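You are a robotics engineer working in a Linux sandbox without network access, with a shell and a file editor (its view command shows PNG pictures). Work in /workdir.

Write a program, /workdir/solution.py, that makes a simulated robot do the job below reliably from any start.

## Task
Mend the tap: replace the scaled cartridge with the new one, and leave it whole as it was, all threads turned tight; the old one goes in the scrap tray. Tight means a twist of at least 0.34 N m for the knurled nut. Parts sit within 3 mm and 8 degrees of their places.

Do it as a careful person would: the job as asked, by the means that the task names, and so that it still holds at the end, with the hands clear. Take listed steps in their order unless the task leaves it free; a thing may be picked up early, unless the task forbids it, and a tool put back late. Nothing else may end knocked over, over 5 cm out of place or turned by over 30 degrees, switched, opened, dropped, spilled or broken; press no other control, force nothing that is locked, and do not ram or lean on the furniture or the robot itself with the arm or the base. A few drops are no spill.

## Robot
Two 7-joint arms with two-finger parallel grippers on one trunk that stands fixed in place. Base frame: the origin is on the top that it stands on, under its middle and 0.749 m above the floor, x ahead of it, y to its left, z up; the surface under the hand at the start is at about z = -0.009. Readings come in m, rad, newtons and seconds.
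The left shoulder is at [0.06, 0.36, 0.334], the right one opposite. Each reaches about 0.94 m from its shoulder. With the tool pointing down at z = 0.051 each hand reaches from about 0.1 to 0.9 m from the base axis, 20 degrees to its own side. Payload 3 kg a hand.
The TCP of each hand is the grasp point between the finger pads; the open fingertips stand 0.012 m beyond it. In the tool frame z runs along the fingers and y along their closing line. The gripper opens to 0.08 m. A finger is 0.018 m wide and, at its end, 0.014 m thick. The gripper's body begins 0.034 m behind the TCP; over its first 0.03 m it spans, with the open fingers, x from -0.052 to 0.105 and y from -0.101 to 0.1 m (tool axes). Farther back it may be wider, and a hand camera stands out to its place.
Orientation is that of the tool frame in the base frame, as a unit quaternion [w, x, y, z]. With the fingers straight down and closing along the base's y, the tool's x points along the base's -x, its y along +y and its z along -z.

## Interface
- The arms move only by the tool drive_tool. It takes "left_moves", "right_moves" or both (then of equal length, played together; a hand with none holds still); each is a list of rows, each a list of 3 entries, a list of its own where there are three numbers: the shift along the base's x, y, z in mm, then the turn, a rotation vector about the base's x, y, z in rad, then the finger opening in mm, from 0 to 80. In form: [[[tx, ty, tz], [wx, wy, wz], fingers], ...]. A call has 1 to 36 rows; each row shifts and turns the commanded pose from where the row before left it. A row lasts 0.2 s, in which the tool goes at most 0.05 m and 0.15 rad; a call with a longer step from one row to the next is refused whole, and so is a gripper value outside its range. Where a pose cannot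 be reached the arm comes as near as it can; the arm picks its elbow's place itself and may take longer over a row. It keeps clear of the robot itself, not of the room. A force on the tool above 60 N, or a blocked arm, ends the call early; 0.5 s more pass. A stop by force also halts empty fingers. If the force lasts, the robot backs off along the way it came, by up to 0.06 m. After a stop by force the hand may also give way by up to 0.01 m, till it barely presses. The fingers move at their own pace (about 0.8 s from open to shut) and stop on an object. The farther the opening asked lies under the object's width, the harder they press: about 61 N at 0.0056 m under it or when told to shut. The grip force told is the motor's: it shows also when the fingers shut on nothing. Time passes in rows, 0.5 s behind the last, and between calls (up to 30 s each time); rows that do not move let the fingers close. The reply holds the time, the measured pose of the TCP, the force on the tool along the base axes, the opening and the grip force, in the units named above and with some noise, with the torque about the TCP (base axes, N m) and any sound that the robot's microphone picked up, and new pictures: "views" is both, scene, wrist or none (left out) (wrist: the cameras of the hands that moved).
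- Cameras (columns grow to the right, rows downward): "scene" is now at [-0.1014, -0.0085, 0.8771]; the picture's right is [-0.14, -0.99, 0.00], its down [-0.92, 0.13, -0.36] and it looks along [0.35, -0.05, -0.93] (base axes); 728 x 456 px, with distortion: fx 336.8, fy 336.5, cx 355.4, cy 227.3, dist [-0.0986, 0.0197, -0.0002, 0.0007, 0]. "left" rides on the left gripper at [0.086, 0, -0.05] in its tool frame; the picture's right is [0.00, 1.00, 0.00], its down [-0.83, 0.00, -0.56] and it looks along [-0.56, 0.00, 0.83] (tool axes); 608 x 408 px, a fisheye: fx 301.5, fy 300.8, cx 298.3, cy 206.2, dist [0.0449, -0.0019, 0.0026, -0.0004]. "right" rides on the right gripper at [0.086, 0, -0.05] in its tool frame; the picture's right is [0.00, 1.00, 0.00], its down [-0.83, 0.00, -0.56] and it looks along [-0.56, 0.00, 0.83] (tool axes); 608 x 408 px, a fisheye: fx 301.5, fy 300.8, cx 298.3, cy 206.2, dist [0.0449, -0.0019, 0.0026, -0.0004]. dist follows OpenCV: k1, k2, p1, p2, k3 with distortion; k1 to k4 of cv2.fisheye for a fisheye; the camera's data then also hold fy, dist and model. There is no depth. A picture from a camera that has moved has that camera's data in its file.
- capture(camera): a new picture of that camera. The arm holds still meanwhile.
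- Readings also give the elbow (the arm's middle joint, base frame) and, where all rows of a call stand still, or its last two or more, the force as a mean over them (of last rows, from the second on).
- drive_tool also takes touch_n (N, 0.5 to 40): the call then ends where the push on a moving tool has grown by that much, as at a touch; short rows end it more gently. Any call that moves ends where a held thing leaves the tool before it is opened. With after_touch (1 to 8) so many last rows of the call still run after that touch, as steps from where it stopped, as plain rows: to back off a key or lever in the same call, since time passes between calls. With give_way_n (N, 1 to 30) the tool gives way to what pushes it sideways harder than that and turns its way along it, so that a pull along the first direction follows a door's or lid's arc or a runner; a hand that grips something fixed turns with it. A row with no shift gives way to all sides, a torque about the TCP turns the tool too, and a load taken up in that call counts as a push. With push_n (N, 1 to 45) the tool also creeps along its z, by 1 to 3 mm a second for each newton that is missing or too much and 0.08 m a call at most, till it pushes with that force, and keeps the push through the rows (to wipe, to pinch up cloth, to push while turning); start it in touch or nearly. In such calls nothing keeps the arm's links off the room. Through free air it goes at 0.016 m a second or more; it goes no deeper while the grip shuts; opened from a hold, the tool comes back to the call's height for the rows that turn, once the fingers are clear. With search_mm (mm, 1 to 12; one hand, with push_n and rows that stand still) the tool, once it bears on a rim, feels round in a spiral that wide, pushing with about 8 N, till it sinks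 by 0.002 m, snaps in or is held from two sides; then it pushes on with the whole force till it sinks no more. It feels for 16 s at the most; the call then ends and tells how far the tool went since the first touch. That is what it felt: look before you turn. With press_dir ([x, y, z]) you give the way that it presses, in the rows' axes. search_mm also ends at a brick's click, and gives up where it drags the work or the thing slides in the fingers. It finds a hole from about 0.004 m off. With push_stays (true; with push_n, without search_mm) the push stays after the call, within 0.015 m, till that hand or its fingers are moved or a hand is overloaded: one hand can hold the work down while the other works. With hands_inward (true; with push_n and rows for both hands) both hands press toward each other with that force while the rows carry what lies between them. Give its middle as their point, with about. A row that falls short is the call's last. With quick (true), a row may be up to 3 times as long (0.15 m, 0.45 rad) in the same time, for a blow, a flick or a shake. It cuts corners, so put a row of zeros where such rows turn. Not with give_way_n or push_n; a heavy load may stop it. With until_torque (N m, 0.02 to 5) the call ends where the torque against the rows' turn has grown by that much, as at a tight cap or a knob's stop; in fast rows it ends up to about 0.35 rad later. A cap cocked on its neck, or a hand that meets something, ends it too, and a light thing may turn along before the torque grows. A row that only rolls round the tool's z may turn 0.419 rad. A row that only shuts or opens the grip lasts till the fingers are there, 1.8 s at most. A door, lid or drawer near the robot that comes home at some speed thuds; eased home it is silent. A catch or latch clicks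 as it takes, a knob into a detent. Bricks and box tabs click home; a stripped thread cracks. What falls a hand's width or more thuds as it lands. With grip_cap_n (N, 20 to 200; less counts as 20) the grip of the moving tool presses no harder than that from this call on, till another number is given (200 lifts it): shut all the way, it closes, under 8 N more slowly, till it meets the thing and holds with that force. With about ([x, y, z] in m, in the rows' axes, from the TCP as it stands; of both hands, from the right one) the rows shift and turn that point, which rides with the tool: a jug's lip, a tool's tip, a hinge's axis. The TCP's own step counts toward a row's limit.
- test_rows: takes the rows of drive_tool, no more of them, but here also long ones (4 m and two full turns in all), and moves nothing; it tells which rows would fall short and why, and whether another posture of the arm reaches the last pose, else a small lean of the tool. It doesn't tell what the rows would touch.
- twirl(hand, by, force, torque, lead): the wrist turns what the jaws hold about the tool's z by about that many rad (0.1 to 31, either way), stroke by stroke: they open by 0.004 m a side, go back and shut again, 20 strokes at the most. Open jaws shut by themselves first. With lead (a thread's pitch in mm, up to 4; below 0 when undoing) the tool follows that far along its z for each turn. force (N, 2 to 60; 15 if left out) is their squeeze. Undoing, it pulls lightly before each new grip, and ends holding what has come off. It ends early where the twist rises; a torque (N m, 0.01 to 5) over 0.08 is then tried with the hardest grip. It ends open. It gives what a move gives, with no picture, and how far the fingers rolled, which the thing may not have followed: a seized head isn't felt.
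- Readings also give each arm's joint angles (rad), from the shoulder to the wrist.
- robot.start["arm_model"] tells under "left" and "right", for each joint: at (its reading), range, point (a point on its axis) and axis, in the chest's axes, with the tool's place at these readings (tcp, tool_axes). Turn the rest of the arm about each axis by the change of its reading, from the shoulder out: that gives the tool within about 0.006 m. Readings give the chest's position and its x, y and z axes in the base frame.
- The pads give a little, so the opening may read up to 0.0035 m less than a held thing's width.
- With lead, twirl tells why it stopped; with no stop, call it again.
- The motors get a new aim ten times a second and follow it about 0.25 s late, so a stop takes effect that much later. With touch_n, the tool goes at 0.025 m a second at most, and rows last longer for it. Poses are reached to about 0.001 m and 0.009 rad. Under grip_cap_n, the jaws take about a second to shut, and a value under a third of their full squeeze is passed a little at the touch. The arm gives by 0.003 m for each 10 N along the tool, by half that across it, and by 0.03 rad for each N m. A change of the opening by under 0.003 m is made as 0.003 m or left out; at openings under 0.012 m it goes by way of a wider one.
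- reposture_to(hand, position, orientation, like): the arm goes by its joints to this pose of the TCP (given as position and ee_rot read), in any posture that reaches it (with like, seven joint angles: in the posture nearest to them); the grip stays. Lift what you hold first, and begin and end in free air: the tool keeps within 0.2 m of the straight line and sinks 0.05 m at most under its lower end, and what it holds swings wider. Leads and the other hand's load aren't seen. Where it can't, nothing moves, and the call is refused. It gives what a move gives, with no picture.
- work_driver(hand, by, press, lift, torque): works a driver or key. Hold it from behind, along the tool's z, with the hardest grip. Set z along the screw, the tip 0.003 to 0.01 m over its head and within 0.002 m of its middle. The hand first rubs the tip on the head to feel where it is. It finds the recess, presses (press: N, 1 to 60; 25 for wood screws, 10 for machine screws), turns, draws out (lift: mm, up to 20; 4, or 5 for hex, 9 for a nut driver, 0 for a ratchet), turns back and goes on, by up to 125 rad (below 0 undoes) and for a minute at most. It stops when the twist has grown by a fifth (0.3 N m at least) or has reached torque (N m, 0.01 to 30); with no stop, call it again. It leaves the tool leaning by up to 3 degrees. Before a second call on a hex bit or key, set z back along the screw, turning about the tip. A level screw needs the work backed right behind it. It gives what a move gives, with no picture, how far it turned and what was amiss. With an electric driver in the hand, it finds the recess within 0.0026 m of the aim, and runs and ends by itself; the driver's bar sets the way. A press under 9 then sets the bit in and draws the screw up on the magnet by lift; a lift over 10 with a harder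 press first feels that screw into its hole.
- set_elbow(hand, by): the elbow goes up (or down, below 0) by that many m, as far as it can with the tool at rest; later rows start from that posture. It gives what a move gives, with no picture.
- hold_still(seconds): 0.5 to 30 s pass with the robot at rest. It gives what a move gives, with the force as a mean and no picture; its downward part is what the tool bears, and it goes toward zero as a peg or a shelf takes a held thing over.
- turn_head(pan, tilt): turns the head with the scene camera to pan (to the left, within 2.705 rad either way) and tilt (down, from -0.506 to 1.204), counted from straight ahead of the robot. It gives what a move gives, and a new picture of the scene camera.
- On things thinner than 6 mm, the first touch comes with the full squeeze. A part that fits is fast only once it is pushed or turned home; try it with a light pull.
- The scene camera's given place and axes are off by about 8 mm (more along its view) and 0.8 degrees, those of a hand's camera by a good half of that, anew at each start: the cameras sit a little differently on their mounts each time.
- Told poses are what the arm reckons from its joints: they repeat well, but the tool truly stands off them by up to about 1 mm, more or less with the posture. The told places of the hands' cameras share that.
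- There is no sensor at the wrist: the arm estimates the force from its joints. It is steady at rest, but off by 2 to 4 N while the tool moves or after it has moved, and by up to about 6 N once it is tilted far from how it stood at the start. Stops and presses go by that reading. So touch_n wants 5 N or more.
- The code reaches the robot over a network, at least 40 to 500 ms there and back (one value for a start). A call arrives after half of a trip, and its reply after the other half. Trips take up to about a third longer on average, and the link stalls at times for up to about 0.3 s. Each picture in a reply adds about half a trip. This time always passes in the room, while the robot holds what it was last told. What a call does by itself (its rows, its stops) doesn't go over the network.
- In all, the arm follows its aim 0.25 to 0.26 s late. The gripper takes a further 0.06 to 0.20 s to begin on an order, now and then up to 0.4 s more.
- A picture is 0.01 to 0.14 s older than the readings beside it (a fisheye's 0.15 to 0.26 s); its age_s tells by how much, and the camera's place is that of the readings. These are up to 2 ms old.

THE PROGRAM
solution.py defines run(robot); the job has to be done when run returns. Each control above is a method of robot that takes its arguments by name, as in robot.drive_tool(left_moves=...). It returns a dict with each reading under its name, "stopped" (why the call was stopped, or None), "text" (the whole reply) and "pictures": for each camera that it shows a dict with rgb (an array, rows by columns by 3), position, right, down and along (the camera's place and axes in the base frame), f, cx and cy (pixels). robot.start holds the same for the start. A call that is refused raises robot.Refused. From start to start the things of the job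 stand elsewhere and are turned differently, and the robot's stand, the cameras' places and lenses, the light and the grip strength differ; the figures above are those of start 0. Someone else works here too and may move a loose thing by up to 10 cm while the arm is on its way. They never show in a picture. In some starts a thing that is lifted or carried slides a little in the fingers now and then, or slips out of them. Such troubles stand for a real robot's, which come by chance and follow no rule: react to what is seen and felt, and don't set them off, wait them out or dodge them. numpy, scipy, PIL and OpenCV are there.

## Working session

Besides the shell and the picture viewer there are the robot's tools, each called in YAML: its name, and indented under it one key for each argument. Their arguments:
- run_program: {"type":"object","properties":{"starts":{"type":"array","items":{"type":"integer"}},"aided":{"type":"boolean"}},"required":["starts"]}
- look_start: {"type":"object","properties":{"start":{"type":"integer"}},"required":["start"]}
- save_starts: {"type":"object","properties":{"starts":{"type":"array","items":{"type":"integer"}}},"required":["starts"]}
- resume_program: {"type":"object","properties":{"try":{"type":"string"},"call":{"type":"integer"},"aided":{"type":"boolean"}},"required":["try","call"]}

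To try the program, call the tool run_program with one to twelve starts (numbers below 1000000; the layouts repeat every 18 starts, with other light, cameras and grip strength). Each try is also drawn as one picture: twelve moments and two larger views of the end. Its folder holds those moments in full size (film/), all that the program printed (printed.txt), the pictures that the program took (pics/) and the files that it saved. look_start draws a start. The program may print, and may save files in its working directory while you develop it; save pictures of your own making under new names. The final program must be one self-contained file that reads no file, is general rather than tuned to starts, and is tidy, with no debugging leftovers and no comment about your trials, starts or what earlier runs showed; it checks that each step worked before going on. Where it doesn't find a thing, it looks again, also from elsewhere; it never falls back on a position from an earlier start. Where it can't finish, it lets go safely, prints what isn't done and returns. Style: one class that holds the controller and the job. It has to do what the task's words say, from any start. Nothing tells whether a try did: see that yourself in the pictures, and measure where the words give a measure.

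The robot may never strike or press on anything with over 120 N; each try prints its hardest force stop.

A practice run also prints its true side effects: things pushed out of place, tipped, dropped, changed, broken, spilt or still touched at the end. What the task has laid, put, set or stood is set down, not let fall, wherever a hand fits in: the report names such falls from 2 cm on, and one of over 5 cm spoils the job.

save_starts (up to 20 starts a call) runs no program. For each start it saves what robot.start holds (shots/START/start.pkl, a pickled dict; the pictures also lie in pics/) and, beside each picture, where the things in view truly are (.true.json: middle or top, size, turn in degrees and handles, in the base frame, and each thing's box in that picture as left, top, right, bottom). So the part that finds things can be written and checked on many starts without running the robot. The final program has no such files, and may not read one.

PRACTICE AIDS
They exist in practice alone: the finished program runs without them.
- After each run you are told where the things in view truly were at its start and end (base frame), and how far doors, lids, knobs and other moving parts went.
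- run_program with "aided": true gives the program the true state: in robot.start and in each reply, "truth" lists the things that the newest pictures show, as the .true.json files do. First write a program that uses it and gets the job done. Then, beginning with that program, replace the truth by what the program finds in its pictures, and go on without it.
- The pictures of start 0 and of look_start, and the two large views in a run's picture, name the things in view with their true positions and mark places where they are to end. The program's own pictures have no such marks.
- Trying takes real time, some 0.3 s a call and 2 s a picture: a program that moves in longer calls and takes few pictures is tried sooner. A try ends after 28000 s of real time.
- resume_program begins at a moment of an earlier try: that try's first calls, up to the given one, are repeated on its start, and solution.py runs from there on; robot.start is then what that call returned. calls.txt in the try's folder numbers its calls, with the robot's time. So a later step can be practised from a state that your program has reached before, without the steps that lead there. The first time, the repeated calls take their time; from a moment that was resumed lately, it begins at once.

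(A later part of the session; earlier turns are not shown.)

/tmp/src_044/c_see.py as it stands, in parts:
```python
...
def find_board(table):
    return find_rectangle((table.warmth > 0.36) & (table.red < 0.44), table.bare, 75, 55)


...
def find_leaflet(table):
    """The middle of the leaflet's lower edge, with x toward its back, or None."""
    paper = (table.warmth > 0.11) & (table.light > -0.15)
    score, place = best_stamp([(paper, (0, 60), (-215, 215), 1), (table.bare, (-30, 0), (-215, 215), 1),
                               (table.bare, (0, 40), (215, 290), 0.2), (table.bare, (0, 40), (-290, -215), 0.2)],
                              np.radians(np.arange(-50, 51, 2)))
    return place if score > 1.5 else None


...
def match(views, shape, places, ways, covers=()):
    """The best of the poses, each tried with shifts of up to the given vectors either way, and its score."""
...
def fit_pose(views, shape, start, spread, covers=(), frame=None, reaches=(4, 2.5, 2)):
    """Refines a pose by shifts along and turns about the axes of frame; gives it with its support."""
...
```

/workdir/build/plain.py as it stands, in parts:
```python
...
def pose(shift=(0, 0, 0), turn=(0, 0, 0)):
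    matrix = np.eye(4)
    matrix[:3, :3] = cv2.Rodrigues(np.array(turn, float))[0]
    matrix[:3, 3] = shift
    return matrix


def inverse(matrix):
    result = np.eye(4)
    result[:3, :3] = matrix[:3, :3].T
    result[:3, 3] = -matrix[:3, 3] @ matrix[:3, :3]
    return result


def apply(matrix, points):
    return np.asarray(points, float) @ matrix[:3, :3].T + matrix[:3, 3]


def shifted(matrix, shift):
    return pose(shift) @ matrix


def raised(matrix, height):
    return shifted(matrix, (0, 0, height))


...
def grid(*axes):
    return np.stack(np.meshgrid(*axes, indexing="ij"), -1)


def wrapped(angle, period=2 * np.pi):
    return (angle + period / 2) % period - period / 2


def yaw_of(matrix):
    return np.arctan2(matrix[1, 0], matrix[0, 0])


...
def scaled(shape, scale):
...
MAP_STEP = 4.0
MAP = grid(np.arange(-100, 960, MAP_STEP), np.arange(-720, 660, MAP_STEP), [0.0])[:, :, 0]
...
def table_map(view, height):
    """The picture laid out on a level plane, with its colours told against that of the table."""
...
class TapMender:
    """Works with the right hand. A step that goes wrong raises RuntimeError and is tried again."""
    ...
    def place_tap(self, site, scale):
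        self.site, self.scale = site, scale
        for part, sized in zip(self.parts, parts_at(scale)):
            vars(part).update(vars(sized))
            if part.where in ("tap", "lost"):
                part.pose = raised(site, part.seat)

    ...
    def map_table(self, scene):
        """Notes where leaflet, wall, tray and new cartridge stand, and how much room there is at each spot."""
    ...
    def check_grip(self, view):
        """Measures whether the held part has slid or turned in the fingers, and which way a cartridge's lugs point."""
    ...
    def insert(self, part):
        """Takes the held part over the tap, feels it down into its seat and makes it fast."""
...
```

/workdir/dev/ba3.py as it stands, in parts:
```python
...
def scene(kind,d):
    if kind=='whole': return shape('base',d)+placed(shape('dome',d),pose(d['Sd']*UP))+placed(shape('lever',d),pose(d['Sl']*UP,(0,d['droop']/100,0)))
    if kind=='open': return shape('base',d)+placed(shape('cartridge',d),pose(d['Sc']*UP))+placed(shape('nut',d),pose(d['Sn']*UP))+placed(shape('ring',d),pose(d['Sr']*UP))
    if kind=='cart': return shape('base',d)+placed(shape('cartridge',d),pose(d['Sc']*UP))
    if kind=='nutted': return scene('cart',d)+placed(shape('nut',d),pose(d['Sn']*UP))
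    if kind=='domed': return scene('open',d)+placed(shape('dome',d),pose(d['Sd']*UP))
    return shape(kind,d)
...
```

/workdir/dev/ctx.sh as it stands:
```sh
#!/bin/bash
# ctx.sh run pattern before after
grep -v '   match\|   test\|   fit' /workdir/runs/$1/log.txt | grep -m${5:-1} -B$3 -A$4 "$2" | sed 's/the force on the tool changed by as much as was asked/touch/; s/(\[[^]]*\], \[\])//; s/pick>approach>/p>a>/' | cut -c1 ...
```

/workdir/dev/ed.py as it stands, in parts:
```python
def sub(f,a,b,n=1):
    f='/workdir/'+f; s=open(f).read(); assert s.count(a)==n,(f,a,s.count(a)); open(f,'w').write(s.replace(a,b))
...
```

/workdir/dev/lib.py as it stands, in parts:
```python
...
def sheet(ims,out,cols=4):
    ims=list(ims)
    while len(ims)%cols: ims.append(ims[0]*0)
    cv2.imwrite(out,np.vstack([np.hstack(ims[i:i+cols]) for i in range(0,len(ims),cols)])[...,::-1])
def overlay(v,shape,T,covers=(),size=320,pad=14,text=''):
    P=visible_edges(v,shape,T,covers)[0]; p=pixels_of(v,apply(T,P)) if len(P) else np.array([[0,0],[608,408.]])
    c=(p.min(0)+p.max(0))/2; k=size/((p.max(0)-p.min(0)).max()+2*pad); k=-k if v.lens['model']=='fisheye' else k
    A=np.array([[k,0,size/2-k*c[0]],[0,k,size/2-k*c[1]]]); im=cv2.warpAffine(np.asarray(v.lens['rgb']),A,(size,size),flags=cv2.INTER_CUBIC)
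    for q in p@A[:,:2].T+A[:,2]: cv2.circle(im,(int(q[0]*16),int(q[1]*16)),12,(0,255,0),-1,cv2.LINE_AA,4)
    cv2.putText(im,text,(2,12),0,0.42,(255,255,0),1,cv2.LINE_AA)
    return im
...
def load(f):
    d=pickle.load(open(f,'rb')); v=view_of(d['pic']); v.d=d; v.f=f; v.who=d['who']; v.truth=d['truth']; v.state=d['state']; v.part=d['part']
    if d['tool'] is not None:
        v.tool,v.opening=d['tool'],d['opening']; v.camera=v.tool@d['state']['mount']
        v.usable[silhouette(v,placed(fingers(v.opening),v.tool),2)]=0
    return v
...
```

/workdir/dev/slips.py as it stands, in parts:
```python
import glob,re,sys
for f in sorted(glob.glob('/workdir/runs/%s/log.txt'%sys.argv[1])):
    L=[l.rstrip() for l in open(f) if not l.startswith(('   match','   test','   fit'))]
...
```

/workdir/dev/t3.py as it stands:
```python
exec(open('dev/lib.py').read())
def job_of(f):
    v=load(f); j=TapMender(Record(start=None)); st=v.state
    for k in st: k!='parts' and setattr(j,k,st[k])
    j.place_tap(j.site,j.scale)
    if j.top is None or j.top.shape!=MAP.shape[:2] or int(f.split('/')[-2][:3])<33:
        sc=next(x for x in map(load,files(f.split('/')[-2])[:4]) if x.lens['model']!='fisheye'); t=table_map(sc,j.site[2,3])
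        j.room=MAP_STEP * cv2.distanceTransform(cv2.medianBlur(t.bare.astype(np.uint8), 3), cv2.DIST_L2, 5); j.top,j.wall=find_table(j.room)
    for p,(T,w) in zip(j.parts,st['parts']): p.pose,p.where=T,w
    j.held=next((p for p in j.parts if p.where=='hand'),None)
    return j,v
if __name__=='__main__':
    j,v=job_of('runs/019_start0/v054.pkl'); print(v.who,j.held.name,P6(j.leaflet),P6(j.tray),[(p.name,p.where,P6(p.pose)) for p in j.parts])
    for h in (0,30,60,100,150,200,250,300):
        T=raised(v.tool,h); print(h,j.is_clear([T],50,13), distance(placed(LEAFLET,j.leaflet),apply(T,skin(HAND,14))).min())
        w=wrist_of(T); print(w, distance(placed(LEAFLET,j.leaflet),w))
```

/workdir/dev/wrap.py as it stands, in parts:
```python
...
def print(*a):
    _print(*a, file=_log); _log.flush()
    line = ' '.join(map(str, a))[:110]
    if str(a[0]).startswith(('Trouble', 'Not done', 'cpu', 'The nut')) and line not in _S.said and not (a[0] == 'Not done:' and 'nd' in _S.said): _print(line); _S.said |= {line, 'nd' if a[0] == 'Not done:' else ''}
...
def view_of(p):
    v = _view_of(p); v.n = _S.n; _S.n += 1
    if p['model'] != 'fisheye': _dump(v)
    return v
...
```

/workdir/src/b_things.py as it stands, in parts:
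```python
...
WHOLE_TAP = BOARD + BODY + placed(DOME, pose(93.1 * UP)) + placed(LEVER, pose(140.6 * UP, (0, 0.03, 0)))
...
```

```bash
cd /workdir && nproc && cat > dev/scenes.py <<'E'
exec(open('dev/lib.py').read())
from multiprocessing import Pool
def all_scenes():
    out=[]; T={}
    for d in sorted(glob.glob('shots/*'),key=lambda d:int(d[6:])):
        n=int(d[6:]); t={x['name']:x for x in json.load(open(d+'/pics/000_scene.true.json'))['things']}; T.setdefault(n%18,{}).update(t)
        out.append(('s%d'%n,n,d+'/start.pkl'))
    seen=set()
    for d in sorted(glob.glob('runs/0[3-9]*_start*')):
        n=int(d.split('start')[1])
        if n not in seen and os.path.exists(d+'/v001.pkl') and pickle.load(open(d+'/v001.pkl','rb'))['pic']['model']!='fisheye': seen.add(n); out.append((d[5:],n,d+'/v001.pkl'))
    return [(a,n,f,T[n%18]) for a,n,f in out]
def scene_of(f):
    d=pickle.load(open(f,'rb')); return view_of(d['pic'] if 'pic' in d else d['pictures']['scene'])
def true_leaf(t):
    tr=t['mixer tap leaflet']; W,D,H=np.array(tr['size'])*1000
    return pose(np.array(tr['centre'])*1000,(0,0,np.radians(tr['yaw']+90)))@pose((-D/2,0,-H/2))
E
cat > dev/t21.py <<'E'
exec(open('dev/scenes.py').read())
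cv2.setNumThreads(1)
def scores(patches,yaws):
    size = int(max(np.hypot(np.abs(x).max(), np.abs(y).max()) for _, x, y, _ in patches) / MAP_STEP) + 1
    offsets = MAP_STEP * grid(np.arange(-size, size + 1), np.arange(-size, size + 1), [0])[:, :, 0]
    out=[]
    for yaw in yaws:
        u, v, _ = np.moveaxis(apply(pose(turn=(0, 0, -yaw)), offsets), -1, 0); score = 0
        for mask, x, y, weight in patches:
            kernel = ((u > x[0]) & (u < x[1]) & (v > y[0]) & (v < y[1])).astype(np.float32)
            score += weight * cv2.filter2D(mask.astype(np.float32), -1, kernel / kernel.sum(), borderType=cv2.BORDER_CONSTANT)
        out.append(score)
    return np.array(out)
def one(a):
    name,n,f,t=a; v=scene_of(f); table=table_map(v,-5); L=true_leaf(t)
    paper = (table.warmth > 0.11) & (table.light > -0.15); R=[]
    side=[(table.bare, (0, 40), (215, 290), 0.2), (table.bare, (0, 40), (-290, -215), 0.2)]
    wide=cv2.morphologyEx(cv2.morphologyEx(paper.astype(np.uint8),cv2.MORPH_CLOSE,np.ones((5,5))),cv2.MORPH_OPEN,cv2.getStructuringElement(cv2.MORPH_ELLIPSE,(25,25)))
    for patches,lim in (([(paper, (0, 60), (-215, 215), 1), (table.bare, (-30, 0), (-215, 215), 1)]+side,50),
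                        ([(paper, (0, 40), (-215, 215), 1),(paper, (40, 300), (-215, 215), 1), (table.bare, (-30, 0), (-215, 215), 1)]+side,36),
                        ([(paper, (0, 25), (-215, 215), 1),(paper, (25, 330), (-215, 215), 1), (table.bare, (-25, 0), (-215, 215), 1),(table.bare, (0, 120), (250, 290), 0.3), (table.bare, (0, 120), (-290, -250), 0.3),(paper&~table.bare, (-40, 0), (215, 400), -0.3), (paper&~table.bare, (-40, 0), (-400, -215), -0.3)],36)):
        yaws=np.radians(np.arange(-lim,lim+1,2)); S=scores(patches,yaws)
        loc=apply(inverse(L),MAP); near=(np.abs(yaws-yaw_of(L))<np.radians(9))[:,None,None]&(np.abs(loc[...,0])<35)&(np.abs(loc[...,1])<70)
        k=np.unravel_index(np.where(near,-9,S).argmax(),S.shape); b=np.unravel_index(S.argmax(),S.shape)
        R.append((round(S[near].max(),2),round(S[near].max()-S[k],2),loc[k[1:]][:2].round().tolist(),round(np.degrees(yaws[k[0]]-yaw_of(L))),loc[b[1:]][:2].round().tolist()))
    return name,n%18,R
if __name__=='__main__':
    res=Pool(8).map(one,all_scenes()); print(len(res))
    for i in range(3):
        print('variant',i,'min true',min(r[2][i][0] for r in res),'max err',np.abs([r[2][i][4] for r in res]).max(0))
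        for r in sorted(res,key=lambda r:r[2][i][1])[:7]: print('  ',r[0],r[1],*r[2][i])
E
time python3 dev/t21.py
```

```text
2
173
variant 0 min true 1.77 max err [174. 299.]
   045_start72 0 1.77 -0.09 [174.0, 276.0] -59 [174.0, 276.0]
   s2142 0 1.77 -0.06 [152.0, 296.0] -59 [152.0, 296.0]
   s2016 0 1.91 -0.01 [133.0, 299.0] -59 [133.0, 299.0]
   041_start52 16 2.37 -0.01 [36.0, 12.0] 0 [36.0, 12.0]
   039_start44 8 2.28 0.02 [35.0, 18.0] -1 [33.0, 13.0]
   s2052 0 1.91 0.03 [-180.0, 296.0] -3 [5.0, 7.0]
   s2088 0 1.92 0.03 [129.0, 275.0] -59 [-19.0, 7.0]
variant 1 min true 2.65 max err [36. 37.]
   041_start52 16 3.31 -0.01 [36.0, 12.0] 0 [36.0, 12.0]
   039_start44 8 3.19 0.02 [35.0, 18.0] -1 [33.0, 13.0]
   s2019 3 3.08 0.12 [-6.0, 70.0] 1 [-6.0, 28.0]
   s2058 6 2.78 0.12 [-10.0, -71.0] 8 [-11.0, -10.0]
   044_start68 14 3.24 0.12 [17.0, 70.0] 0 [18.0, 37.0]
   s2055 3 3.04 0.15 [22.0, 74.0] -1 [21.0, 24.0]
   035_start29 11 3.07 0.15 [22.0, 72.0] -4 [19.0, 21.0]
variant 2 min true 2.8 max err [35. 36.]
   041_start52 16 3.53 -0.0 [35.0, 16.0] 0 [35.0, 16.0]
   039_start44 8 3.38 0.01 [35.0, 18.0] -1 [34.0, 22.0]
   s2124 0 2.88 0.16 [-50.0, 93.0] -29 [6.0, -13.0]
   s2029 13 3.23 0.2 [1.0, 71.0] 0 [2.0, 27.0]
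   s2064 12 3.46 0.2 [35.0, -14.0] 0 [29.0, -20.0]
   s33 15 3.47 0.21 [35.0, 9.0] -1 [29.0, -1.0]
   039_start37 1 3.49 0.21 [-6.0, 70.0] 0 [-4.0, 34.0]
real	4m44.169s
user	9m6.843s
sys	0m4.900s
```

```bash
cd /workdir && python3 - <<'E'
import sys; sys.path.insert(0,'dev')
from ed import *
sub('src/c_see.py','''    score, place = best_stamp([(paper, (0, 60), (-215, 215), 1), (table.bare, (-30, 0), (-215, 215), 1),
                               (table.bare, (0, 40), (215, 290), 0.2), (table.bare, (0, 40), (-290, -215), 0.2)],
                              np.radians(np.arange(-50, 51, 2)))
    return place if score > 1.5 else None''','''    paper, across = (table.warmth > 0.11) & (table.light > -0.15), (-215, 215)
    score, place = best_stamp([(paper, (0, 40), across, 1), (paper, (40, 300), across, 1), (table.bare, (-30, 0), across, 1),
                               (table.bare, (0, 40), (215, 290), 0.3), (table.bare, (0, 40), (-290, -215), 0.3)],
                              np.radians(np.arange(-36, 37, 2)))
    return place if score > 2.3 else None''',1)
sub('src/c_see.py','''    paper = (table.warmth > 0.11) & (table.light > -0.15)
''','',1)
E
cat > dev/t22.py <<'E'
exec(open('dev/scenes.py').read())
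cv2.setNumThreads(1)
_bs=best_stamp; SC=[]
def best_stamp(p,y):
    r=_bs(p,y); SC.append(round(float(r[0]),2)); return r
def one(a):
    name,n,f,t=a; scene=scene_of(f); L=true_leaf(t); SC.clear()
    d=t['dome cover']; scale=(t['tap lever']['foot_top_z'][1]*1000-L[2,3])/175; site=pose((*np.array(d['centre'][:2])*1000,L[2,3]),(0,0,np.radians(d['yaw'])))
    j=TapMender(Record(start=None))
    board,j.leaflet=find_board(table_map(scene, 15)), find_leaflet(table_map(scene, -5))
    if board is None or j.leaflet is None: return name,n%18,'NONE',list(SC)
    places = [board @ pose((0, 0, -5), (0, 0, yaw)) @ pose((-10, 0, 0)) for yaw in np.radians(range(0, 360, 4))]
    _, rough = match([scene], scaled(WHOLE_TAP, 1.04), places, [(40, 0, 0), (0, 40, 0)])
    j.place_tap(site,scale)
    seen, _ = fit_pose([scene], scaled(WHOLE_TAP, scale), raised(rough, site[2, 3] - rough[2, 3]), (8, 8, 0.1, 0.001, 0.001, 0.05))
    scene.camera = shifted(scene.camera, site[:3, 3] - seen[:3, 3])
    j.search_tray=lambda:None; j.search=lambda p:None
    j.map_table(scene)
    e=lambda A,B:P6(inverse(A)@B)[[0,1,3]].round().astype(int).tolist()
    tray=None if j.tray is None else (j.tray[:2,3]-np.array(t['scrap']['top'][:2])*1000).round().tolist()+[round(wrapped(np.degrees(yaw_of(j.tray))-t['scrap']['yaw'],180))]
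    new=None if j.new.where=='lost' else (j.new.pose[:2,3]-np.array(t['new cartridge']['centre'][:2])*1000).round().tolist()
    return name,n%18,dict(rough=e(site,rough),leaf=e(L,j.leaflet),tray=tray,new=new,wall=P6(j.wall)[[0,1,3]].round().tolist(),top=int(j.top.sum())),list(SC)
if __name__=='__main__':
    res=Pool(2).map(one,all_scenes(),4); pickle.dump(res,open('/tmp/t22.pk','wb')); print(len(res))
E
time timeout 570 python3 dev/t22.py
```

```text
real	9m30.011s
user	0m0.579s
sys	0m0.114s
```

```bash
cd /workdir && pkill -f t22.py; export OMP_NUM_THREADS=1 OPENBLAS_NUM_THREADS=1; nohup python3 dev/t22.py > /tmp/t22.out 2>&1 &
cd /workdir; dev/ctx.sh 045_start73 "stopped 16 mm" 14 14 | cut -c1-260; echo; dev/ctx.sh 045_start76 "Trouble\* 468" 12 8; echo;  dev/ctx.sh 045_start81 "Trouble\* 418" 10 6
```

```text
 739.7 pick>lower>move [315.6, 224.2, 23.4] h100.0 l0.1 F[0.5, -0.9, 2.3] Tz0.22 w75.3 
 742.0 pick>set_fingers [315.6, 224.1, 23.4] h100.0 l0.1 F[0.4, -0.9, 2.5] Tz0.20 w46.7 
   grip force 16.2
 744.0 pick>take>rise>move [315.6, 224.0, 39.3] h100.0 l0.1 F[-0.8, -0.6, 0.0] Tz0.06 w46.2 
 745.3 lift_clear>rise>move [315.3, 224.2, 52.6] h100.0 l0.1 F[-0.2, -0.1, -0.4] Tz0.16 w46.2 
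 748.9 insert>carry_over>travel [268.3, 81.2, 202.1] h90.2 l0.1 F[0.9, 0.9, 0.8] Tz0.11 w46.2 
 750.0 insert>carry_over>look [268.4, 82.1, 202.0] h90.3 l0.2 F[0.7, 0.4, 0.7] Tz0.10 w46.2 
   GRIP dome cover moved [-8.61 -0.11  3.17] turned [-0.07 -2.06  0.  ]
 751.6 insert>move [268.6, 73.9, 198.2] h90.3 l2.0 F[-0.2, 1.6, 0.5] Tz0.01 w46.2 
 757.3 insert>lower>move [268.4, 74.2, 155.2] h90.3 l2.0 F[0.8, -0.7, -0.1] Tz0.02 w50.3 ['stopped in row 24 : touch']
 759.8 insert>lower>move [268.7, 74.6, 145.3] h90.3 l2.1 F[0.4, 1.1, 1.1] Tz0.22 w52.0 ['stopped in row 8 : touch']
 761.2 insert>lower>move [268.8, 74.3, 145.2] h90.3 l2.1 F[2.4, 0.2, 1.3] Tz0.13 w52.2 ['stopped in row 3 : touch']
 767.1 insert [268.9, 74.3, 136.7] h90.8 l1.7 F[0.5, 0.6, 2.0] Tz0.27 w52.4 ['the right tool went since the first touch: [-0.0002, -0.0005, -0.0082]', 'stopped in row 3 : it sank and bears again, or i
 774.7 insert [268.0, 75.0, 135.9] h91.0 l1.6 F[1.5, -1.0, 1.6] Tz0.15 w52.4 ['the right tool went since the first touch: [-0.0008, 0.0005, -0.001]', 'stopped in row 3 : it sank and bears again, or is
Trouble: the dome cover stopped 16 mm over its seat
 776.8 lift_clear>rise>move [268.3, 74.9, 204.6] h91.0 l1.6 F[-0.3, 0.7, 0.2] Tz-0.01 w52.4 
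 778.7 insert>carry_over>travel [268.5, 73.9, 205.3] h90.3 l2.1 F[1.4, 0.9, 0.1] Tz-0.02 w52.4 
 779.8 insert>carry_over>look [268.4, 74.0, 205.3] h90.3 l2.1 F[1.4, 0.9, 0.0] Tz-0.04 w52.4 
   GRIP dome cover moved [ 0. -0.  0.] turned [-0. -0.  0.]
 781.4 insert>move [268.0, 74.2, 198.4] h90.2 l2.2 F[-0.2, -0.2, 1.2] Tz0.06 w52.4 
 789.0 insert>lower>move [268.6, 74.9, 136.0] h90.2 l2.1 F[0.6, -0.2, 2.3] Tz0.26 w52.4 ['stopped in row 34 : touch']
 790.6 insert>lower>move [268.5, 74.7, 136.0] h90.2 l2.0 F[0.3, -0.2, 1.1] Tz0.26 w52.4 ['stopped in row 3 : touch']
 799.6 insert [267.7, 82.1, 115.8] h88.6 l2.8 F[1.1, -0.3, 2.5] Tz0.01 w52.0 ['the right tool went since the first touch: [-0.0008, 0.0075, -0.0198]', 'stopped in row 3 : it sank and bears again, or i
 801.1 insert>leave>let_go>set_fingers [267.7, 82.1, 115.9] h88.6 l2.8 F[1.1, 0.7, 0.8] Tz0.02 w76.0 
 802.2 insert>leave>look [267.7, 82.1, 115.9] h88.6 l2.8 F[1.1, 0.9, 0.7] Tz0.01 w76.0 
   SEE tap v[45] dome cover 0.60 [268.7, 82.6, 107.4] l0 ('TRUE', [0.269, 0.082, 0.107], 0)
 807.8 insert>leave>rise>move [267.2, 81.9, 177.5] h88.6 l2.7 F[0.1, 0.1, 0.2] Tz0.12 w76.0 
 808.9 insert>leave>look [267.3, 81.9, 177.2] h88.7 l2.8 F[0.1, 0.1, 0.2] Tz0.12 w76.0 
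   SEE tap v[46] dome cover 0.71 [268.7, 82.6, 107.1] l0 ('TRUE', [0.269, 0.082, 0.107], 0)

   grip force 55.3
 432.2 pick>take>rise>move [475.7, -31.4, 34.6] h73.3 l0.2 F[-0.9, 1.0, -2.8] Tz-0.03 w47.4 
 433.2 lift_clear>rise>move [475.7, -30.9, 49.7] h73.3 l0.2 F[0.5, 1.0, -3.1] Tz0.00 w47.4 
 437.7 insert>carry_over>travel [248.4, 151.2, 198.8] h88.3 l0.2 F[-0.2, -0.8, -3.0] Tz0.00 w47.4 
 438.6 insert>carry_over>look [248.7, 150.9, 199.3] h88.3 l0.2 F[-0.3, -0.7, -2.2] Tz-0.08 w47.4 
   GRIP knurled nut moved [ 0.  0. -0.] turned [ 0.  0. -0.]
 439.7 insert>move [249.0, 150.1, 193.2] h88.3 l0.2 F[-1.1, -0.2, -2.8] Tz0.09 w47.4 
 447.6 insert>lower>move [248.7, 150.5, 124.4] h88.4 l0.5 F[-1.5, 0.3, -1.5] Tz0.11 w47.4 
 448.4 insert>lower>move [249.0, 150.9, 123.0] h88.4 l0.5 F[0.5, 0.6, -1.8] Tz0.09 w47.4 
 449.7 insert>lower>move [249.3, 151.0, 121.2] h88.4 l0.5 F[-0.6, 0.7, -4.0] Tz-0.04 w47.4 ['stopped in row 2 : touch']
 466.9 insert [249.3, 151.0, 121.2] h90.4 l0.5 F[5.5, -9.1, 6.3] Tz-0.17 w47.4 ['the right tool went since the first touch: [0.0, 0.0001, 0.0]']
 468.4 insert>screw_on>regrip_nut [247.4, 152.1, 120.0] h93.5 l0.6 F[0.8, -0.2, -1.8] Tz-0.04 w58.5 ['stopped in row 3 : the force on the tool passed its limit at 60 N (the readings are from after the
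Trouble* 468 insert>screw_on>regrip_nut stopped in row 3 : the force on the tool passed its limit at 60 N (the readings are from after the stop)
 472.2 insert>screw_on>regrip_nut>move [249.4, 150.2, 126.2] h-144.8 l0.1 F[-1.1, 0.2, -1.7] Tz-0.09 w58.5 
 474.0 insert>screw_on>regrip_nut>shut_on_nut>set_fingers [248.9, 150.7, 126.3] h-144.8 l0.1 F[-1.8, 0.0, -2.4] Tz-0.22 w47.6 
   grip force 55.1
 484.3 insert>screw_on [249.8, 151.1, 125.6] h14.4 l0.1 F[2.3, 1.2, 0.8] Tz-0.16 w47.6 
 485.1 insert>screw_on [249.8, 151.1, 125.6] h14.4 l0.1 F[2.4, 2.5, -1.2] Tz-0.16 w47.6 
 492.1 insert>screw_on>regrip_nut [248.8, 150.3, 125.8] h-144.8 l0.1 F[-0.3, 1.0, -0.4] Tz0.01 w58.7 
 493.0 insert>screw_on>regrip_nut>move [248.7, 151.3, 125.9] h-144.8 l0.1 F[-1.0, -0.4, -1.4] Tz0.03 w58.7 
 494.8 insert>screw_on>regrip_nut>shut_on_nut>set_fingers [249.1, 150.8, 125.8] h-145.3 l0.2 F[-1.5, 1.0, -1.1] Tz0.00 w47.3 

 399.0 pick>set_fingers [251.6, 126.6, 145.3] h91.5 l11.4 F[0.7, 2.8, 2.9] Tz0.08 w9.9 
   grip force 54.2
 400.9 pick>take>rise>move [251.1, 126.7, 161.3] h91.5 l11.5 F[0.6, 3.2, 0.5] Tz-0.19 w9.9 
 402.4 lift_clear>rise>move [251.1, 126.5, 186.9] h91.5 l11.4 F[0.0, 1.3, 0.4] Tz-0.15 w9.9 
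 407.6 set_down>carry_over>travel [231.5, -175.2, 125.5] h159.7 l11.6 F[-1.4, 2.1, 1.1] Tz0.04 w9.9 
 408.7 set_down>carry_over>look [231.5, -175.2, 125.7] h159.7 l11.5 F[-1.6, 2.0, 1.1] Tz0.06 w9.9 
   GRIP old cartridge moved [ 0. -0.  0.] turned [0. 0. 0.]
 411.8 set_down>travel [230.6, -176.8, 115.1] h160.2 l11.5 F[-0.9, 1.3, 0.7] Tz0.07 w9.9 
 415.1 set_down>lower>move [231.2, -175.5, 78.7] h159.7 l11.5 F[-1.9, 3.6, 2.3] Tz0.03 w9.9 
 418.3 set_down>lower>move [230.8, -175.4, 65.1] h159.7 l11.6 F[-0.6, 1.8, 1.0] Tz0.04 w9.9 ['stopped in row 12 : the force on the tool passed its limit at 66 N (the readings are from after the stop)'
Trouble* 418 set_down>lower>move stopped in row 12 : the force on the tool passed its limit at 66 N (the readings are from after the stop)
 419.6 set_down>leave>let_go>set_fingers [230.8, -175.4, 65.2] h159.8 l11.7 F[-0.2, 2.7, 1.7] Tz0.10 w33.8 
 420.7 set_down>leave>look [230.8, -175.4, 65.2] h159.8 l11.7 F[-0.1, 2.7, 1.8] Tz0.09 w33.8 
   SEE ground v[26] old cartridge 0.44 [230.7, -175.7, 38.6] l0 ('TRUE', [0.231, -0.176, 0.039], 0)
 423.6 set_down>leave>rise>move [230.7, -175.8, 127.2] h159.8 l11.7 F[-0.3, 2.1, 0.1] Tz-0.07 w33.8 
 424.7 set_down>leave>look [230.8, -175.7, 127.1] h159.8 l11.7 F[-0.2, 2.0, 0.1] Tz-0.06 w33.8 
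   SEE ground v[27] old cartridge 0.47 [230.8, -175.8, 38.6] l0 ('TRUE', [0.231, -0.176, 0.039], 0)
```

```bash
cd /workdir; dev/ctx.sh 045_start82 "not down in its seat" 16 24 | cut -c1-200
```

```text
 409.2 pick>set_fingers [280.0, 182.4, 62.0] h98.2 l11.5 F[-0.2, 0.6, -1.0] Tz-0.01 w10.0 
   grip force 54.7
 410.9 pick>take>rise>move [280.0, 182.6, 77.5] h98.2 l11.5 F[1.8, -0.8, -3.3] Tz-0.13 w10.0 
 412.0 lift_clear>rise>move [280.2, 182.2, 91.7] h98.2 l11.5 F[0.4, -1.0, -1.6] Tz-0.04 w10.0 
 416.8 insert>carry_over>travel [262.2, 71.3, 189.3] h10.2 l11.6 F[-0.9, 0.4, -4.0] Tz0.01 w10.0 
 417.9 insert>carry_over>look [262.2, 71.4, 189.4] h10.2 l11.5 F[-0.9, 0.3, -4.0] Tz0.01 w10.0 
   GRIP new cartridge moved [-0. -0.  0.] turned [-0.  0. -0.]
 419.5 insert>move [262.2, 70.4, 184.0] h10.2 l11.5 F[-0.7, 0.1, -3.1] Tz0.06 w10.0 
 424.5 insert>lower>move [262.3, 70.9, 147.3] h9.9 l11.7 F[0.8, -1.2, -1.2] Tz0.08 w10.0 ['stopped in row 20 : touch']
 430.9 insert [263.6, 70.4, 147.5] h10.7 l12.1 F[0.4, -2.1, -2.5] Tz-0.01 w10.0 ['the right tool went since the first touch: [0.0011, -0.0007, 0.0001]', 'stopped in row 3 : it sank and bears again, or
 432.0 insert>leave>let_go>set_fingers [263.6, 70.3, 147.4] h10.7 l12.1 F[0.9, -2.5, -2.9] Tz-0.02 w34.0 
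 433.1 insert>leave>look [263.6, 70.4, 147.4] h10.7 l12.1 F[0.9, -2.5, -2.9] Tz-0.02 w34.0 
   SEE tap v[32] new cartridge 0.51 [262.3, 70.4, 121.7] l0 ('TRUE', [0.263, 0.07, 0.122], 0)
 435.4 insert>leave>rise>move [263.5, 70.8, 209.4] h10.7 l12.0 F[0.5, -1.1, -2.4] Tz-0.13 w34.0 
 436.3 insert>leave>look [263.5, 70.8, 209.2] h10.7 l12.1 F[0.4, -1.1, -2.4] Tz-0.13 w34.0 
   SEE tap v[33] new cartridge 0.58 [261.5, 70.3, 124.2] l1 ('TRUE', [0.263, 0.07, 0.122], 0)
Trouble: the new cartridge is not down in its seat
 440.7 approach>go_above>travel [262.4, 70.9, 210.5] h99.7 l0.3 F[0.0, -0.2, -1.3] Tz-0.06 w34.0 
 441.6 approach>look [262.4, 70.6, 210.2] h99.5 l0.1 F[0.1, -0.2, -1.2] Tz-0.05 w34.0 
   SEE tap v[34] new cartridge 0.54 [263.0, 69.5, 122.5] l1 ('TRUE', [0.263, 0.07, 0.122], 0)
 446.4 pick>move [263.2, 69.2, 201.8] h101.4 l0.1 F[-0.2, -1.1, -1.6] Tz-0.06 w34.0 
 450.9 pick>lower>move [263.4, 68.8, 146.3] h102.0 l0.2 F[1.3, -1.1, -1.7] Tz0.01 w34.0 
 452.2 pick>set_fingers [263.3, 68.8, 146.3] h102.0 l0.0 F[1.1, -1.2, -1.8] Tz-0.01 w10.0 
   grip force 55.3
 453.9 pick>take>rise>move [263.2, 68.8, 162.5] h102.0 l0.2 F[1.4, -0.7, -2.3] Tz-0.19 w10.0 
 455.3 lift_clear>rise>move [262.9, 68.5, 187.3] h102.0 l0.2 F[0.0, -1.3, -3.3] Tz-0.14 w10.0 
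 456.8 insert>carry_over>travel [262.9, 70.7, 186.6] h100.5 l0.9 F[-0.9, -1.4, -3.4] Tz-0.05 w10.0 
 457.7 insert>carry_over>look [263.0, 70.6, 186.7] h100.5 l0.9 F[-0.8, -1.4, -3.5] Tz-0.06 w10.0 
   GRIP new cartridge moved [-0.  0.  0.] turned [-0.  0.  0.]
 459.3 insert>move [263.2, 71.0, 181.8] h106.0 l1.1 F[2.6, -1.7, -2.6] Tz0.04 w10.0 
 463.4 insert>lower>move [263.1, 69.9, 152.6] h106.4 l1.1 F[1.8, -1.8, -0.1] Tz0.04 w10.0 ['stopped in row 17 : touch']
 464.6 insert>lower>move [263.0, 70.1, 152.6] h106.3 l1.3 F[1.6, -3.8, 1.2] Tz0.00 w10.0 ['stopped in row 3 : touch']
 467.9 insert [262.9, 68.7, 146.5] h103.1 l0.6 F[-0.3, -3.8, 4.0] Tz-0.11 w10.0 ['the right tool went since the first touch: [-0.0001, -0.0013, -0.0064]', 'stopped in row 3 : it sank and bears again, 
 469.1 insert>leave>let_go>set_fingers [262.9, 68.6, 146.4] h103.1 l0.4 F[-0.3, -1.5, -0.2] Tz-0.04 w34.0 
 470.0 insert>leave>look [262.9, 68.6, 146.5] h103.1 l0.4 F[-0.2, -1.5, -0.2] Tz-0.04 w34.0 
   SEE tap v[36] new cartridge 0.51 [262.5, 70.3, 121.8] l0 ('TRUE', [0.263, 0.071, 0.122], 0)
 476.6 insert>leave>rise>move [263.2, 69.0, 208.1] h103.1 l0.4 F[2.3, -0.1, -0.7] Tz0.01 w34.0 
 477.6 insert>leave>look [263.1, 69.0, 207.9] h103.1 l0.4 F[2.2, -0.3, -0.8] Tz0.03 w34.0 
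   SEE tap v[37] new cartridge 0.53 [262.8, 69.7, 122.4] l1 ('TRUE', [0.263, 0.071, 0.122], 0)
Done: put the new cartridge in
 485.3 approach>go_above>travel [428.2, -16.4, 84.7] h69.6 l0.3 F[1.7, -2.2, -0.6] Tz0.08 w72.1 
```

```bash
cd /workdir; grep -H "passed its limit" runs/0[34]*/log.txt | grep -v 'Trouble' | sed 's/runs\///; s/\/log.txt//; s/([^)]*\],//; s/F\[.*\] Tz//; s/the force on the tool passed its limit at//; s/(the readings.*//' | cut -c1-170; cat dev/crops.py
```

```text
033_start11: 591.0 insert>press_dome [230.0, 120.4, 149.0] h113.7 l0.2 0.18 w25.3 ['heard: snap', 'stopped in row 2 :  60 N 
035_start19: 738.5 insert [269.3, 83.6, 145.2] h79.9 l0.6 0.07 w42.6 ['the right tool went since the first touch: [0.0001, 0.0, -0.0146]', 'stopped in row 3 :  60 N 
035_start21: 324.9 set_down>lower>move [171.0, -158.0, 69.4] h-160.0 l19.8 0.01 w9.9 ['stopped in row 13 :  60 N 
035_start21: 648.3 insert>press_dome [268.4, 114.6, 151.2] h94.6 l0.2 0.08 w24.1 ['heard: snap', 'stopped in row 6 :  60 N 
035_start32: 301.3 set_down>lower>move [296.2, -188.0, 72.2] h59.8 l1.0 0.13 w10.7 ['stopped in row 12 :  60 N 
035_start35: 605.9 insert>press_dome [236.9, -29.6, 152.3] h81.1 l0.2 0.10 w25.7 ['heard: snap', 'stopped in row 2 :  60 N 
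037_start3: 602.3 pull_free>move [134.5, 15.6, 44.2] h-146.9 l0.2 -0.08 w0.0 ['stopped in row 7 :  68 N 
037_start3: 661.7 pull_free>move [147.5, -15.2, 44.4] h141.0 l0.6 -0.22 w0.0 ['stopped in row 8 :  60 N 
037_start3: 685.7 pull_free>move [143.9, 14.8, 44.3] h49.9 l0.3 -0.08 w0.0 ['stopped in row 8 :  60 N 
037_start4:  82.1 pull_free>travel [321.6, 113.7, 103.3] h14.4 l0.8 0.04 w0.0  ['stopped in row 13 :  73 N 
037_start4:  96.0 pull_free>travel [318.7, 121.6, 101.7] h15.2 l1.2 0.00 w0.0  ['stopped in row 13 :  68 N 
037_start4: 109.8 pull_free>travel [321.9, 116.2, 103.6] h14.9 l0.9 0.01 w0.0  ['stopped in row 13 :  75 N 
037_start4: 204.6 pull_free>travel [325.4, 66.7, 104.7] h-11.0 l0.7 0.10 w10.0  ['stopped in row 20 :  110 N 
037_start4: 219.4 pull_free>travel [326.5, 70.4, 106.1] h-11.2 l0.3 0.17 w0.0  ['stopped in row 17 :  77 N 
037_start5:  96.0 pull_free>move [334.0, 208.5, 10.1] h-159.2 l0.1 -0.13 w0.0 ['stopped in row 12 :  62 N 
037_start7: 456.2 pull_free>move [227.0, 326.3, 36.4] h133.3 l0.1 0.11 w0.0 ['stopped in row 7 :  60 N 
038_start0: 247.3 pick>unscrew>regrip_nut [195.7, 39.4, 117.2] h-143.3 l0.4 -0.01 w57.0 ['stopped in row 1 :  70 N 
038_start7: 170.3 set_down>leave>let_go>set_fingers [426.0, -335.2, 25.6] h159.8 l59.9 -0.31 w77.5 ['stopped in row 1 :  60 N 
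038_start7: 631.0 set_down>leave>rock_loose [431.9, -450.4, 16.7] h-39.9 l63.4 -0.13 w42.2 ['stopped in row 5 :  61 N 
038_start9: 519.7 set_down>leave>rock_loose [427.7, -447.3, 8.5] h20.2 l4.9 0.25 w55.6 ['stopped in row 6 :  60 N 
039_start38: 498.1 insert [232.1, 63.2, 158.4] h-165.8 l0.7 0.04 w10.5 ['the right tool went since the first touch: [0.0002, -0.0005, -0.0002]', 'stopped in row 3 :  60 N
039_start43: 692.3 insert>press_dome>rise>move [256.0, 80.5, 146.9] h88.4 l0.1 0.20 w25.5 ['stopped in row 2 :  67 N 
039_start44: 338.1 set_down>lower>move [83.9, -155.4, 70.6] h100.2 l20.0 0.08 w10.1 ['stopped in row 12 :  60 N 
041_start48: 679.9 insert>press_dome>rise>move [265.8, 36.0, 149.0] h88.5 l0.2 -0.06 w25.8 ['stopped in row 2 :  79 N 
041_start50: 518.9 insert>screw_on>regrip_nut>shut_on_nut>set_fingers [271.5, 76.0, 143.9] h-150.6 l0.2 0.01 w50.4 ['stopped in row 1 :  60 N 
041_start55: 444.1 insert [268.1, 82.8, 134.6] h171.2 l0.2 0.01 w9.6 ['the right tool went since the first touch: [0.0002, -0.0001, 0.0]', 'stopped in row 3 :  60 N 
044_start68: 142.3 set_down>leave>rock_loose [428.2, 33.5, 15.0] h80.0 l3.5 -0.15 w64.8 ['stopped in row 9 :  60 N 
044_start68: 144.8 set_down>leave>let_go>set_fingers [428.4, 33.5, 15.2] h79.9 l3.4 0.02 w80.0 ['stopped in row 1 :  60 N 
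045_start76: 468.4 insert>screw_on>regrip_nut [247.4, 152.1, 120.0] h93.5 l0.6 -0.04 w58.5 ['stopped in row 3 :  60 N 
045_start81: 418.3 set_down>lower>move [230.8, -175.4, 65.1] h159.7 l11.6 0.04 w9.9 ['stopped in row 12 :  66 N 
# crops.py run name n0 n1 ... : crops round the true part
exec(open('dev/lib.py').read())
ims=[]
for spec in sys.argv[1:]:
    run,name,ns=spec.split(':')
    for n in map(int,ns.split(',')):
        v=load(f'runs/{run}/v{n:03d}.pkl'); t=v.truth.get(NAMES.get(name,name))
        if not t: continue
        c=np.array(t['centre'])*1000; p=pixels_of(v,c[None])[0]; k=-2.0*np.linalg.norm(c-v.camera[:3,3])/200
        A=np.array([[k,0,150-k*p[0]],[0,k,150-k*p[1]]]); im=cv2.warpAffine(np.asarray(v.lens['rgb']),A,(300,300),flags=cv2.INTER_CUBIC)
        cv2.putText(im,f"{run[9:]} v{n} {name[:7]} t{t['tilt']} z{c[2]:.0f}",(2,12),0,0.45,(255,255,0),1,cv2.LINE_AA); ims.append(im)
sheet(ims,'/tmp/crops.png',5)
```

```bash
cd /workdir; grep -h "GRIP" runs/0{33,35,39,41,44,45}*/log.txt | python3 -c "
import sys,re
for l in sys.stdin:
    v=[float(x) for x in re.findall(r'-?\d+\.\d*',l)]
    if max(map(abs,v))>0.5: print(l.strip()[5:])
" | sort | cut -c1-100; grep -A8 "749\|748.9" runs/045_start73/log.txt | cut -c1-200 | head -12; cat > dev/t23.py <<'E'
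exec(open('dev/t3.py').read().split("if __name__")[0])
ims=[]
for f in sys.argv[1:]:
    j,v=job_of(f); p=j.held; T=v.tool@j.grip.in_hand; ims.append(overlay(v,p.shape,T,size=420,text='before')); j.check_grip(v); ims.append(overlay(v,p.shape,p.pose,size=420,text='after'))
sheet(ims,'/tmp/a.png',2)
E
python3 dev/t23.py runs/045_start73/v044.pkl
```

```text
dome cover moved [ 3.1   0.03 -0.42] turned [0.01 2.67 0.  ]
dome cover moved [-0.    0.    0.53] turned [-0.  0. -0.]
dome cover moved [-0.    0.    3.72] turned [-0.  0.  0.]
dome cover moved [-0.    0.    4.17] turned [-0. -0. -0.]
dome cover moved [-0.   -0.    2.38] turned [0. 0. 0.]
dome cover moved [-0.   -0.    2.68] turned [-0. -0.  0.]
dome cover moved [-0.   -0.    4.44] turned [-0.  0. -0.]
dome cover moved [-0.   -0.    9.31] turned [ 0. -0. -0.]
dome cover moved [-3.65  0.17  1.38] turned [-0.04 -1.53 -0.  ]
dome cover moved [-8.61 -0.11  3.17] turned [-0.07 -2.06  0.  ]
dome cover moved [0.   0.   3.75] turned [-0.  0. -0.]
dome cover moved [0.   0.   4.16] turned [ 0. -0. -0.]
knurled nut moved [ 0.   -0.    2.85] turned [ 0. -0. -0.]
knurled nut moved [ 0.   -0.    2.99] turned [0. 0. 0.]
knurled nut moved [ 1.42  0.06 -2.55] turned [  0.08 -10.61  -0.  ]
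knurled nut moved [-0.    0.    1.75] turned [ 0. -0. -0.]
knurled nut moved [-0.    0.    5.06] turned [ 0.  0. -0.]
knurled nut moved [-0.    0.    6.62] turned [-0. -0. -0.]
knurled nut moved [-0.   -0.    3.21] turned [-0. -0.  0.]
knurled nut moved [-0.   -0.    3.36] turned [-0. -0. -0.]
knurled nut moved [0.   0.   2.78] turned [-0.  0.  0.]
knurled nut moved [0.   0.   5.47] turned [-0. -0. -0.]
lever moved [ 0.    0.   -2.87] turned [ 0. -0. -0.]
lever moved [ 0.   -0.    2.72] turned [ 0.  0. -0.]
lever moved [ 0.   -0.    3.39] turned [-0.  0.  0.]
lever moved [ 0.   -0.    3.46] turned [0. 0. 0.]
lever moved [ 0.   -0.    4.55] turned [-0.  0.  0.]
lever moved [ 0.   -0.    5.22] turned [ 0. -0. -0.]
lever moved [ 0.  -0.   3.6] turned [ 0. -0.  0.]
lever moved [ 0.4  -0.23 -0.05] turned [ 0.07 -2.93  0.1 ]
lever moved [ 1.01 -0.28  1.38] turned [ 0.08 -3.04  0.04]
lever moved [ 1.58 -0.2   0.17] turned [-0.05 -5.93  0.06]
lever moved [-0.    0.    2.62] turned [ 0. -0. -0.]
lever moved [-0.    0.    3.47] turned [ 0. -0. -0.]
lever moved [-0.    0.    3.68] turned [0. 0. 0.]
lever moved [-0.    0.    4.09] turned [-0. -0. -0.]
lever moved [-0.    0.    4.23] turned [-0. -0. -0.]
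lever moved [-0.    0.    6.97] turned [ 0. -0.  0.]
lever moved [-0.    0.   -2.31] turned [-0.  0. -0.]
lever moved [-0.    0.   11.01] turned [ 0. -0. -0.]
lever moved [-0.   -0.    2.18] turned [-0. -0.  0.]
lever moved [-0.   -0.    3.25] turned [-0.  0. -0.]
lever moved [-0.   -0.    3.52] turned [-0. -0. -0.]
lever moved [-0.   -0.    4.58] turned [-0. -0. -0.]
lever moved [-0.   -0.    6.47] turned [-0. -0. -0.]
lever moved [-0.   -0.   -2.06] turned [-0. -0.  0.]
lever moved [-0.   0.  -1.2] turned [ 0.  0. -0.]
lever moved [-0.04  0.03 -0.22] turned [ 0.   -5.77 -0.09]
lever moved [-0.08  0.12 -0.04] turned [ 0.1  -3.48  0.04]
lever moved [-2.01  0.04  0.25] turned [ 0.05 -3.48  0.12]
lever moved [0.   0.   1.83] turned [-0. -0.  0.]
lever moved [0.   0.   2.02] turned [-0.  0.  0.]
lever moved [0.   0.   3.04] turned [ 0. -0. -0.]
lever moved [0.   0.   3.16] turned [ 0. -0. -0.]
lever moved [0.   0.   3.99] turned [0. 0. 0.]
lever moved [0.   0.   4.06] turned [ 0. -0. -0.]
lever moved [0.   0.   4.19] turned [-0. -0. -0.]
lever moved [0.   0.   5.05] turned [0. 0. 0.]
lever moved [0.  0.  3.1] turned [ 0. -0. -0.]
new cartridge moved [-0.34  0.23 -0.07] turned [ 17.99   0.03 -88.18]
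new cartridge moved [-1.1  -0.47 -0.22] turned [ 17.82   0.22 -88.22]
old cartridge moved [-0.   -0.   12.55] turned [-0.  0.  0.]
old cartridge moved [-0.   0.   7.6] turned [ 0.  0. -0.]
stop ring moved [-0.    0.   -0.66] turned [-0. -0.  0.]
stop ring moved [0.   0.   4.74] turned [-0. -0. -0.]
 748.9 insert>carry_over>travel [268.3, 81.2, 202.1] h90.2 l0.1 F[0.9, 0.9, 0.8] Tz0.11 w46.2 ([0.998, 0.019, 0.131, 2.419, 0.0, 0.703, -0.447], [])
 750.0 insert>carry_over>look [268.4, 82.1, 202.0] h90.3 l0.2 F[0.7, 0.4, 0.7] Tz0.10 w46.2 
   match v43 dome cover 0.20 [268.3, 82.2, 169.3, -99.7, 0.1]
   fit v43 dome cover 0.22 [268.1, 82.2, 169.4, -99.7, 0.1] ('TRUE', [0.268, 0.082, 0.192], 0.169, -100.0, 0)
   match v43 dome cover 0.18 [268.3, 82.2, 168.8, -99.7, 0.1]
   fit v43 dome cover 0.21 [268.0, 82.2, 169.3, -99.7, 0.1] ('TRUE', [0.268, 0.082, 0.192], 0.169, -100.0, 0)
   match v43 dome cover 0.39 [268.2, 91.9, 165.8, -99.7, 3.0]
   fit v43 dome cover 0.50 [268.3, 92.0, 165.6, -99.7, 2.1] ('TRUE', [0.268, 0.082, 0.192], 0.169, -100.0, 0)
   GRIP dome cover moved [-8.61 -0.11  3.17] turned [-0.07 -2.06  0.  ]
```

View /tmp/a.png

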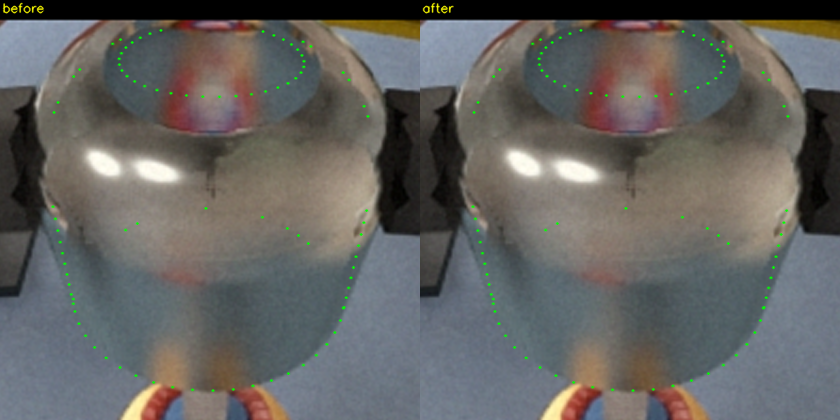

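```bash
cd /workdir; grep -B8 "GRIP dome cover moved" runs/0{33,35,39,41,44,45}*/log.txt | python3 -c "
import sys,re
L=sys.stdin.read().split('\n')
for i,l in enumerate(L):
    if 'GRIP' in l:
        v=[float(x) for x in re.findall(r'-?\d+\.\d*',l.split('moved')[1])]
        w=[x for x in L[i-8:i] if '>look' in x]
        w=float(re.findall(r' w([\d.]+)',w[-1])[0]) if w else 0
        sc=float(re.findall(r'scale ([\d.]+)',open(l.split(':')[0]).read())[-1])
        if max(map(abs,v))>0.5 or 51.6*sc-w>1.5: print(l.split('/')[1],round(51.6*sc-w,1),v)
"; sleep 420; cat /tmp/t22.out
```

```text
033_start11 1.1 [-0.0, -0.0, 4.44, -0.0, 0.0, -0.0]
033_start12 3.2 [0.0, -0.0, -0.0, 0.0, -0.0, -0.0]
033_start15 1.8 [0.0, 0.0, 0.0, 0.0, -0.0, -0.0]
033_start16 1.7 [0.0, 0.0, -0.0, -0.0, -0.0, 0.0]
033_start6 2.8 [0.0, 0.0, -0.0, 0.0, 0.0, 0.0]
033_start9 0.0 [-0.0, -0.0, 2.38, 0.0, 0.0, 0.0]
033_start9 2.6 [0.0, -0.0, 0.0, -0.0, 0.0, -0.0]
035_start19 2.7 [0.0, 0.0, 0.0, -0.0, 0.0, -0.0]
035_start20 2.9 [0.0, -0.0, -0.0, 0.0, -0.0, 0.0]
035_start21 4.2 [-0.0, 0.0, 0.0, 0.0, 0.0, -0.0]
035_start22 2.3 [-0.0, -0.0, 0.0, -0.0, -0.0, 0.0]
035_start24 1.4 [0.0, 0.0, 3.75, -0.0, 0.0, -0.0]
035_start26 2.7 [-0.0, 0.0, -0.0, 0.0, -0.0, 0.0]
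035_start32 3.2 [-0.0, 0.0, 0.0, 0.0, 0.0, -0.0]
035_start35 1.8 [-0.0, -0.0, 0.0, -0.0, -0.0, -0.0]
039_start38 2.9 [0.0, -0.0, 0.0, -0.0, 0.0, -0.0]
039_start39 2.7 [-0.0, 0.0, 0.0, -0.0, 0.0, 0.0]
039_start39 2.7 [-0.0, 0.0, 3.72, -0.0, 0.0, 0.0]
039_start40 1.8 [0.0, 0.0, 0.0, -0.0, 0.0, -0.0]
039_start42 2.1 [-0.0, -0.0, 0.0, 0.0, 0.0, -0.0]
039_start43 2.9 [0.0, -0.0, 0.0, 0.0, -0.0, 0.0]
039_start44 2.9 [0.0, 0.0, -0.0, 0.0, -0.0, -0.0]
039_start46 1.8 [-0.0, -0.0, 0.0, -0.0, 0.0, 0.0]
039_start47 4.5 [0.0, -0.0, -0.0, 0.0, -0.0, 0.0]
041_start48 2.6 [-0.0, -0.0, 0.0, -0.0, 0.0, 0.0]
041_start49 3.2 [0.0, 0.0, 0.0, 0.0, 0.0, -0.0]
041_start51 4.2 [-0.0, -0.0, 2.68, -0.0, -0.0, 0.0]
041_start53 2.0 [0.0, -0.0, 0.0, -0.0, 0.0, 0.0]
041_start54 3.3 [0.0, 0.0, -0.0, -0.0, 0.0, 0.0]
041_start56 1.4 [-0.0, 0.0, 0.53, -0.0, 0.0, -0.0]
044_start60 1.6 [-0.0, -0.0, 9.31, 0.0, -0.0, -0.0]
044_start61 1.9 [0.0, 0.0, 0.0, 0.0, -0.0, 0.0]
044_start63 0.1 [0.0, 0.0, 4.16, 0.0, -0.0, -0.0]
044_start63 2.1 [-0.0, 0.0, -0.0, 0.0, -0.0, 0.0]
044_start64 2.3 [0.0, 0.0, 0.0, 0.0, -0.0, -0.0]
044_start69 2.1 [-0.0, 0.0, 0.0, -0.0, 0.0, -0.0]
044_start71 0.0 [3.1, 0.03, -0.42, 0.01, 2.67, 0.0]
045_start73 5.5 [-8.61, -0.11, 3.17, -0.07, -2.06, 0.0]
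045_start75 2.5 [-0.0, 0.0, 0.0, -0.0, 0.0, -0.0]
045_start76 4.8 [-0.0, -0.0, 0.0, 0.0, -0.0, 0.0]
045_start78 2.6 [0.0, -0.0, 0.0, 0.0, -0.0, -0.0]
045_start79 3.4 [-0.0, -0.0, -0.0, 0.0, -0.0, 0.0]
045_start80 2.4 [-0.0, 0.0, 4.17, -0.0, -0.0, -0.0]
045_start81 3.4 [-3.65, 0.17, 1.38, -0.04, -1.53, -0.0]
045_start82 4.1 [-0.0, 0.0, 0.0, 0.0, 0.0, 0.0]
045_start83 3.8 [0.0, -0.0, -0.0, -0.0, 0.0, -0.0]
```

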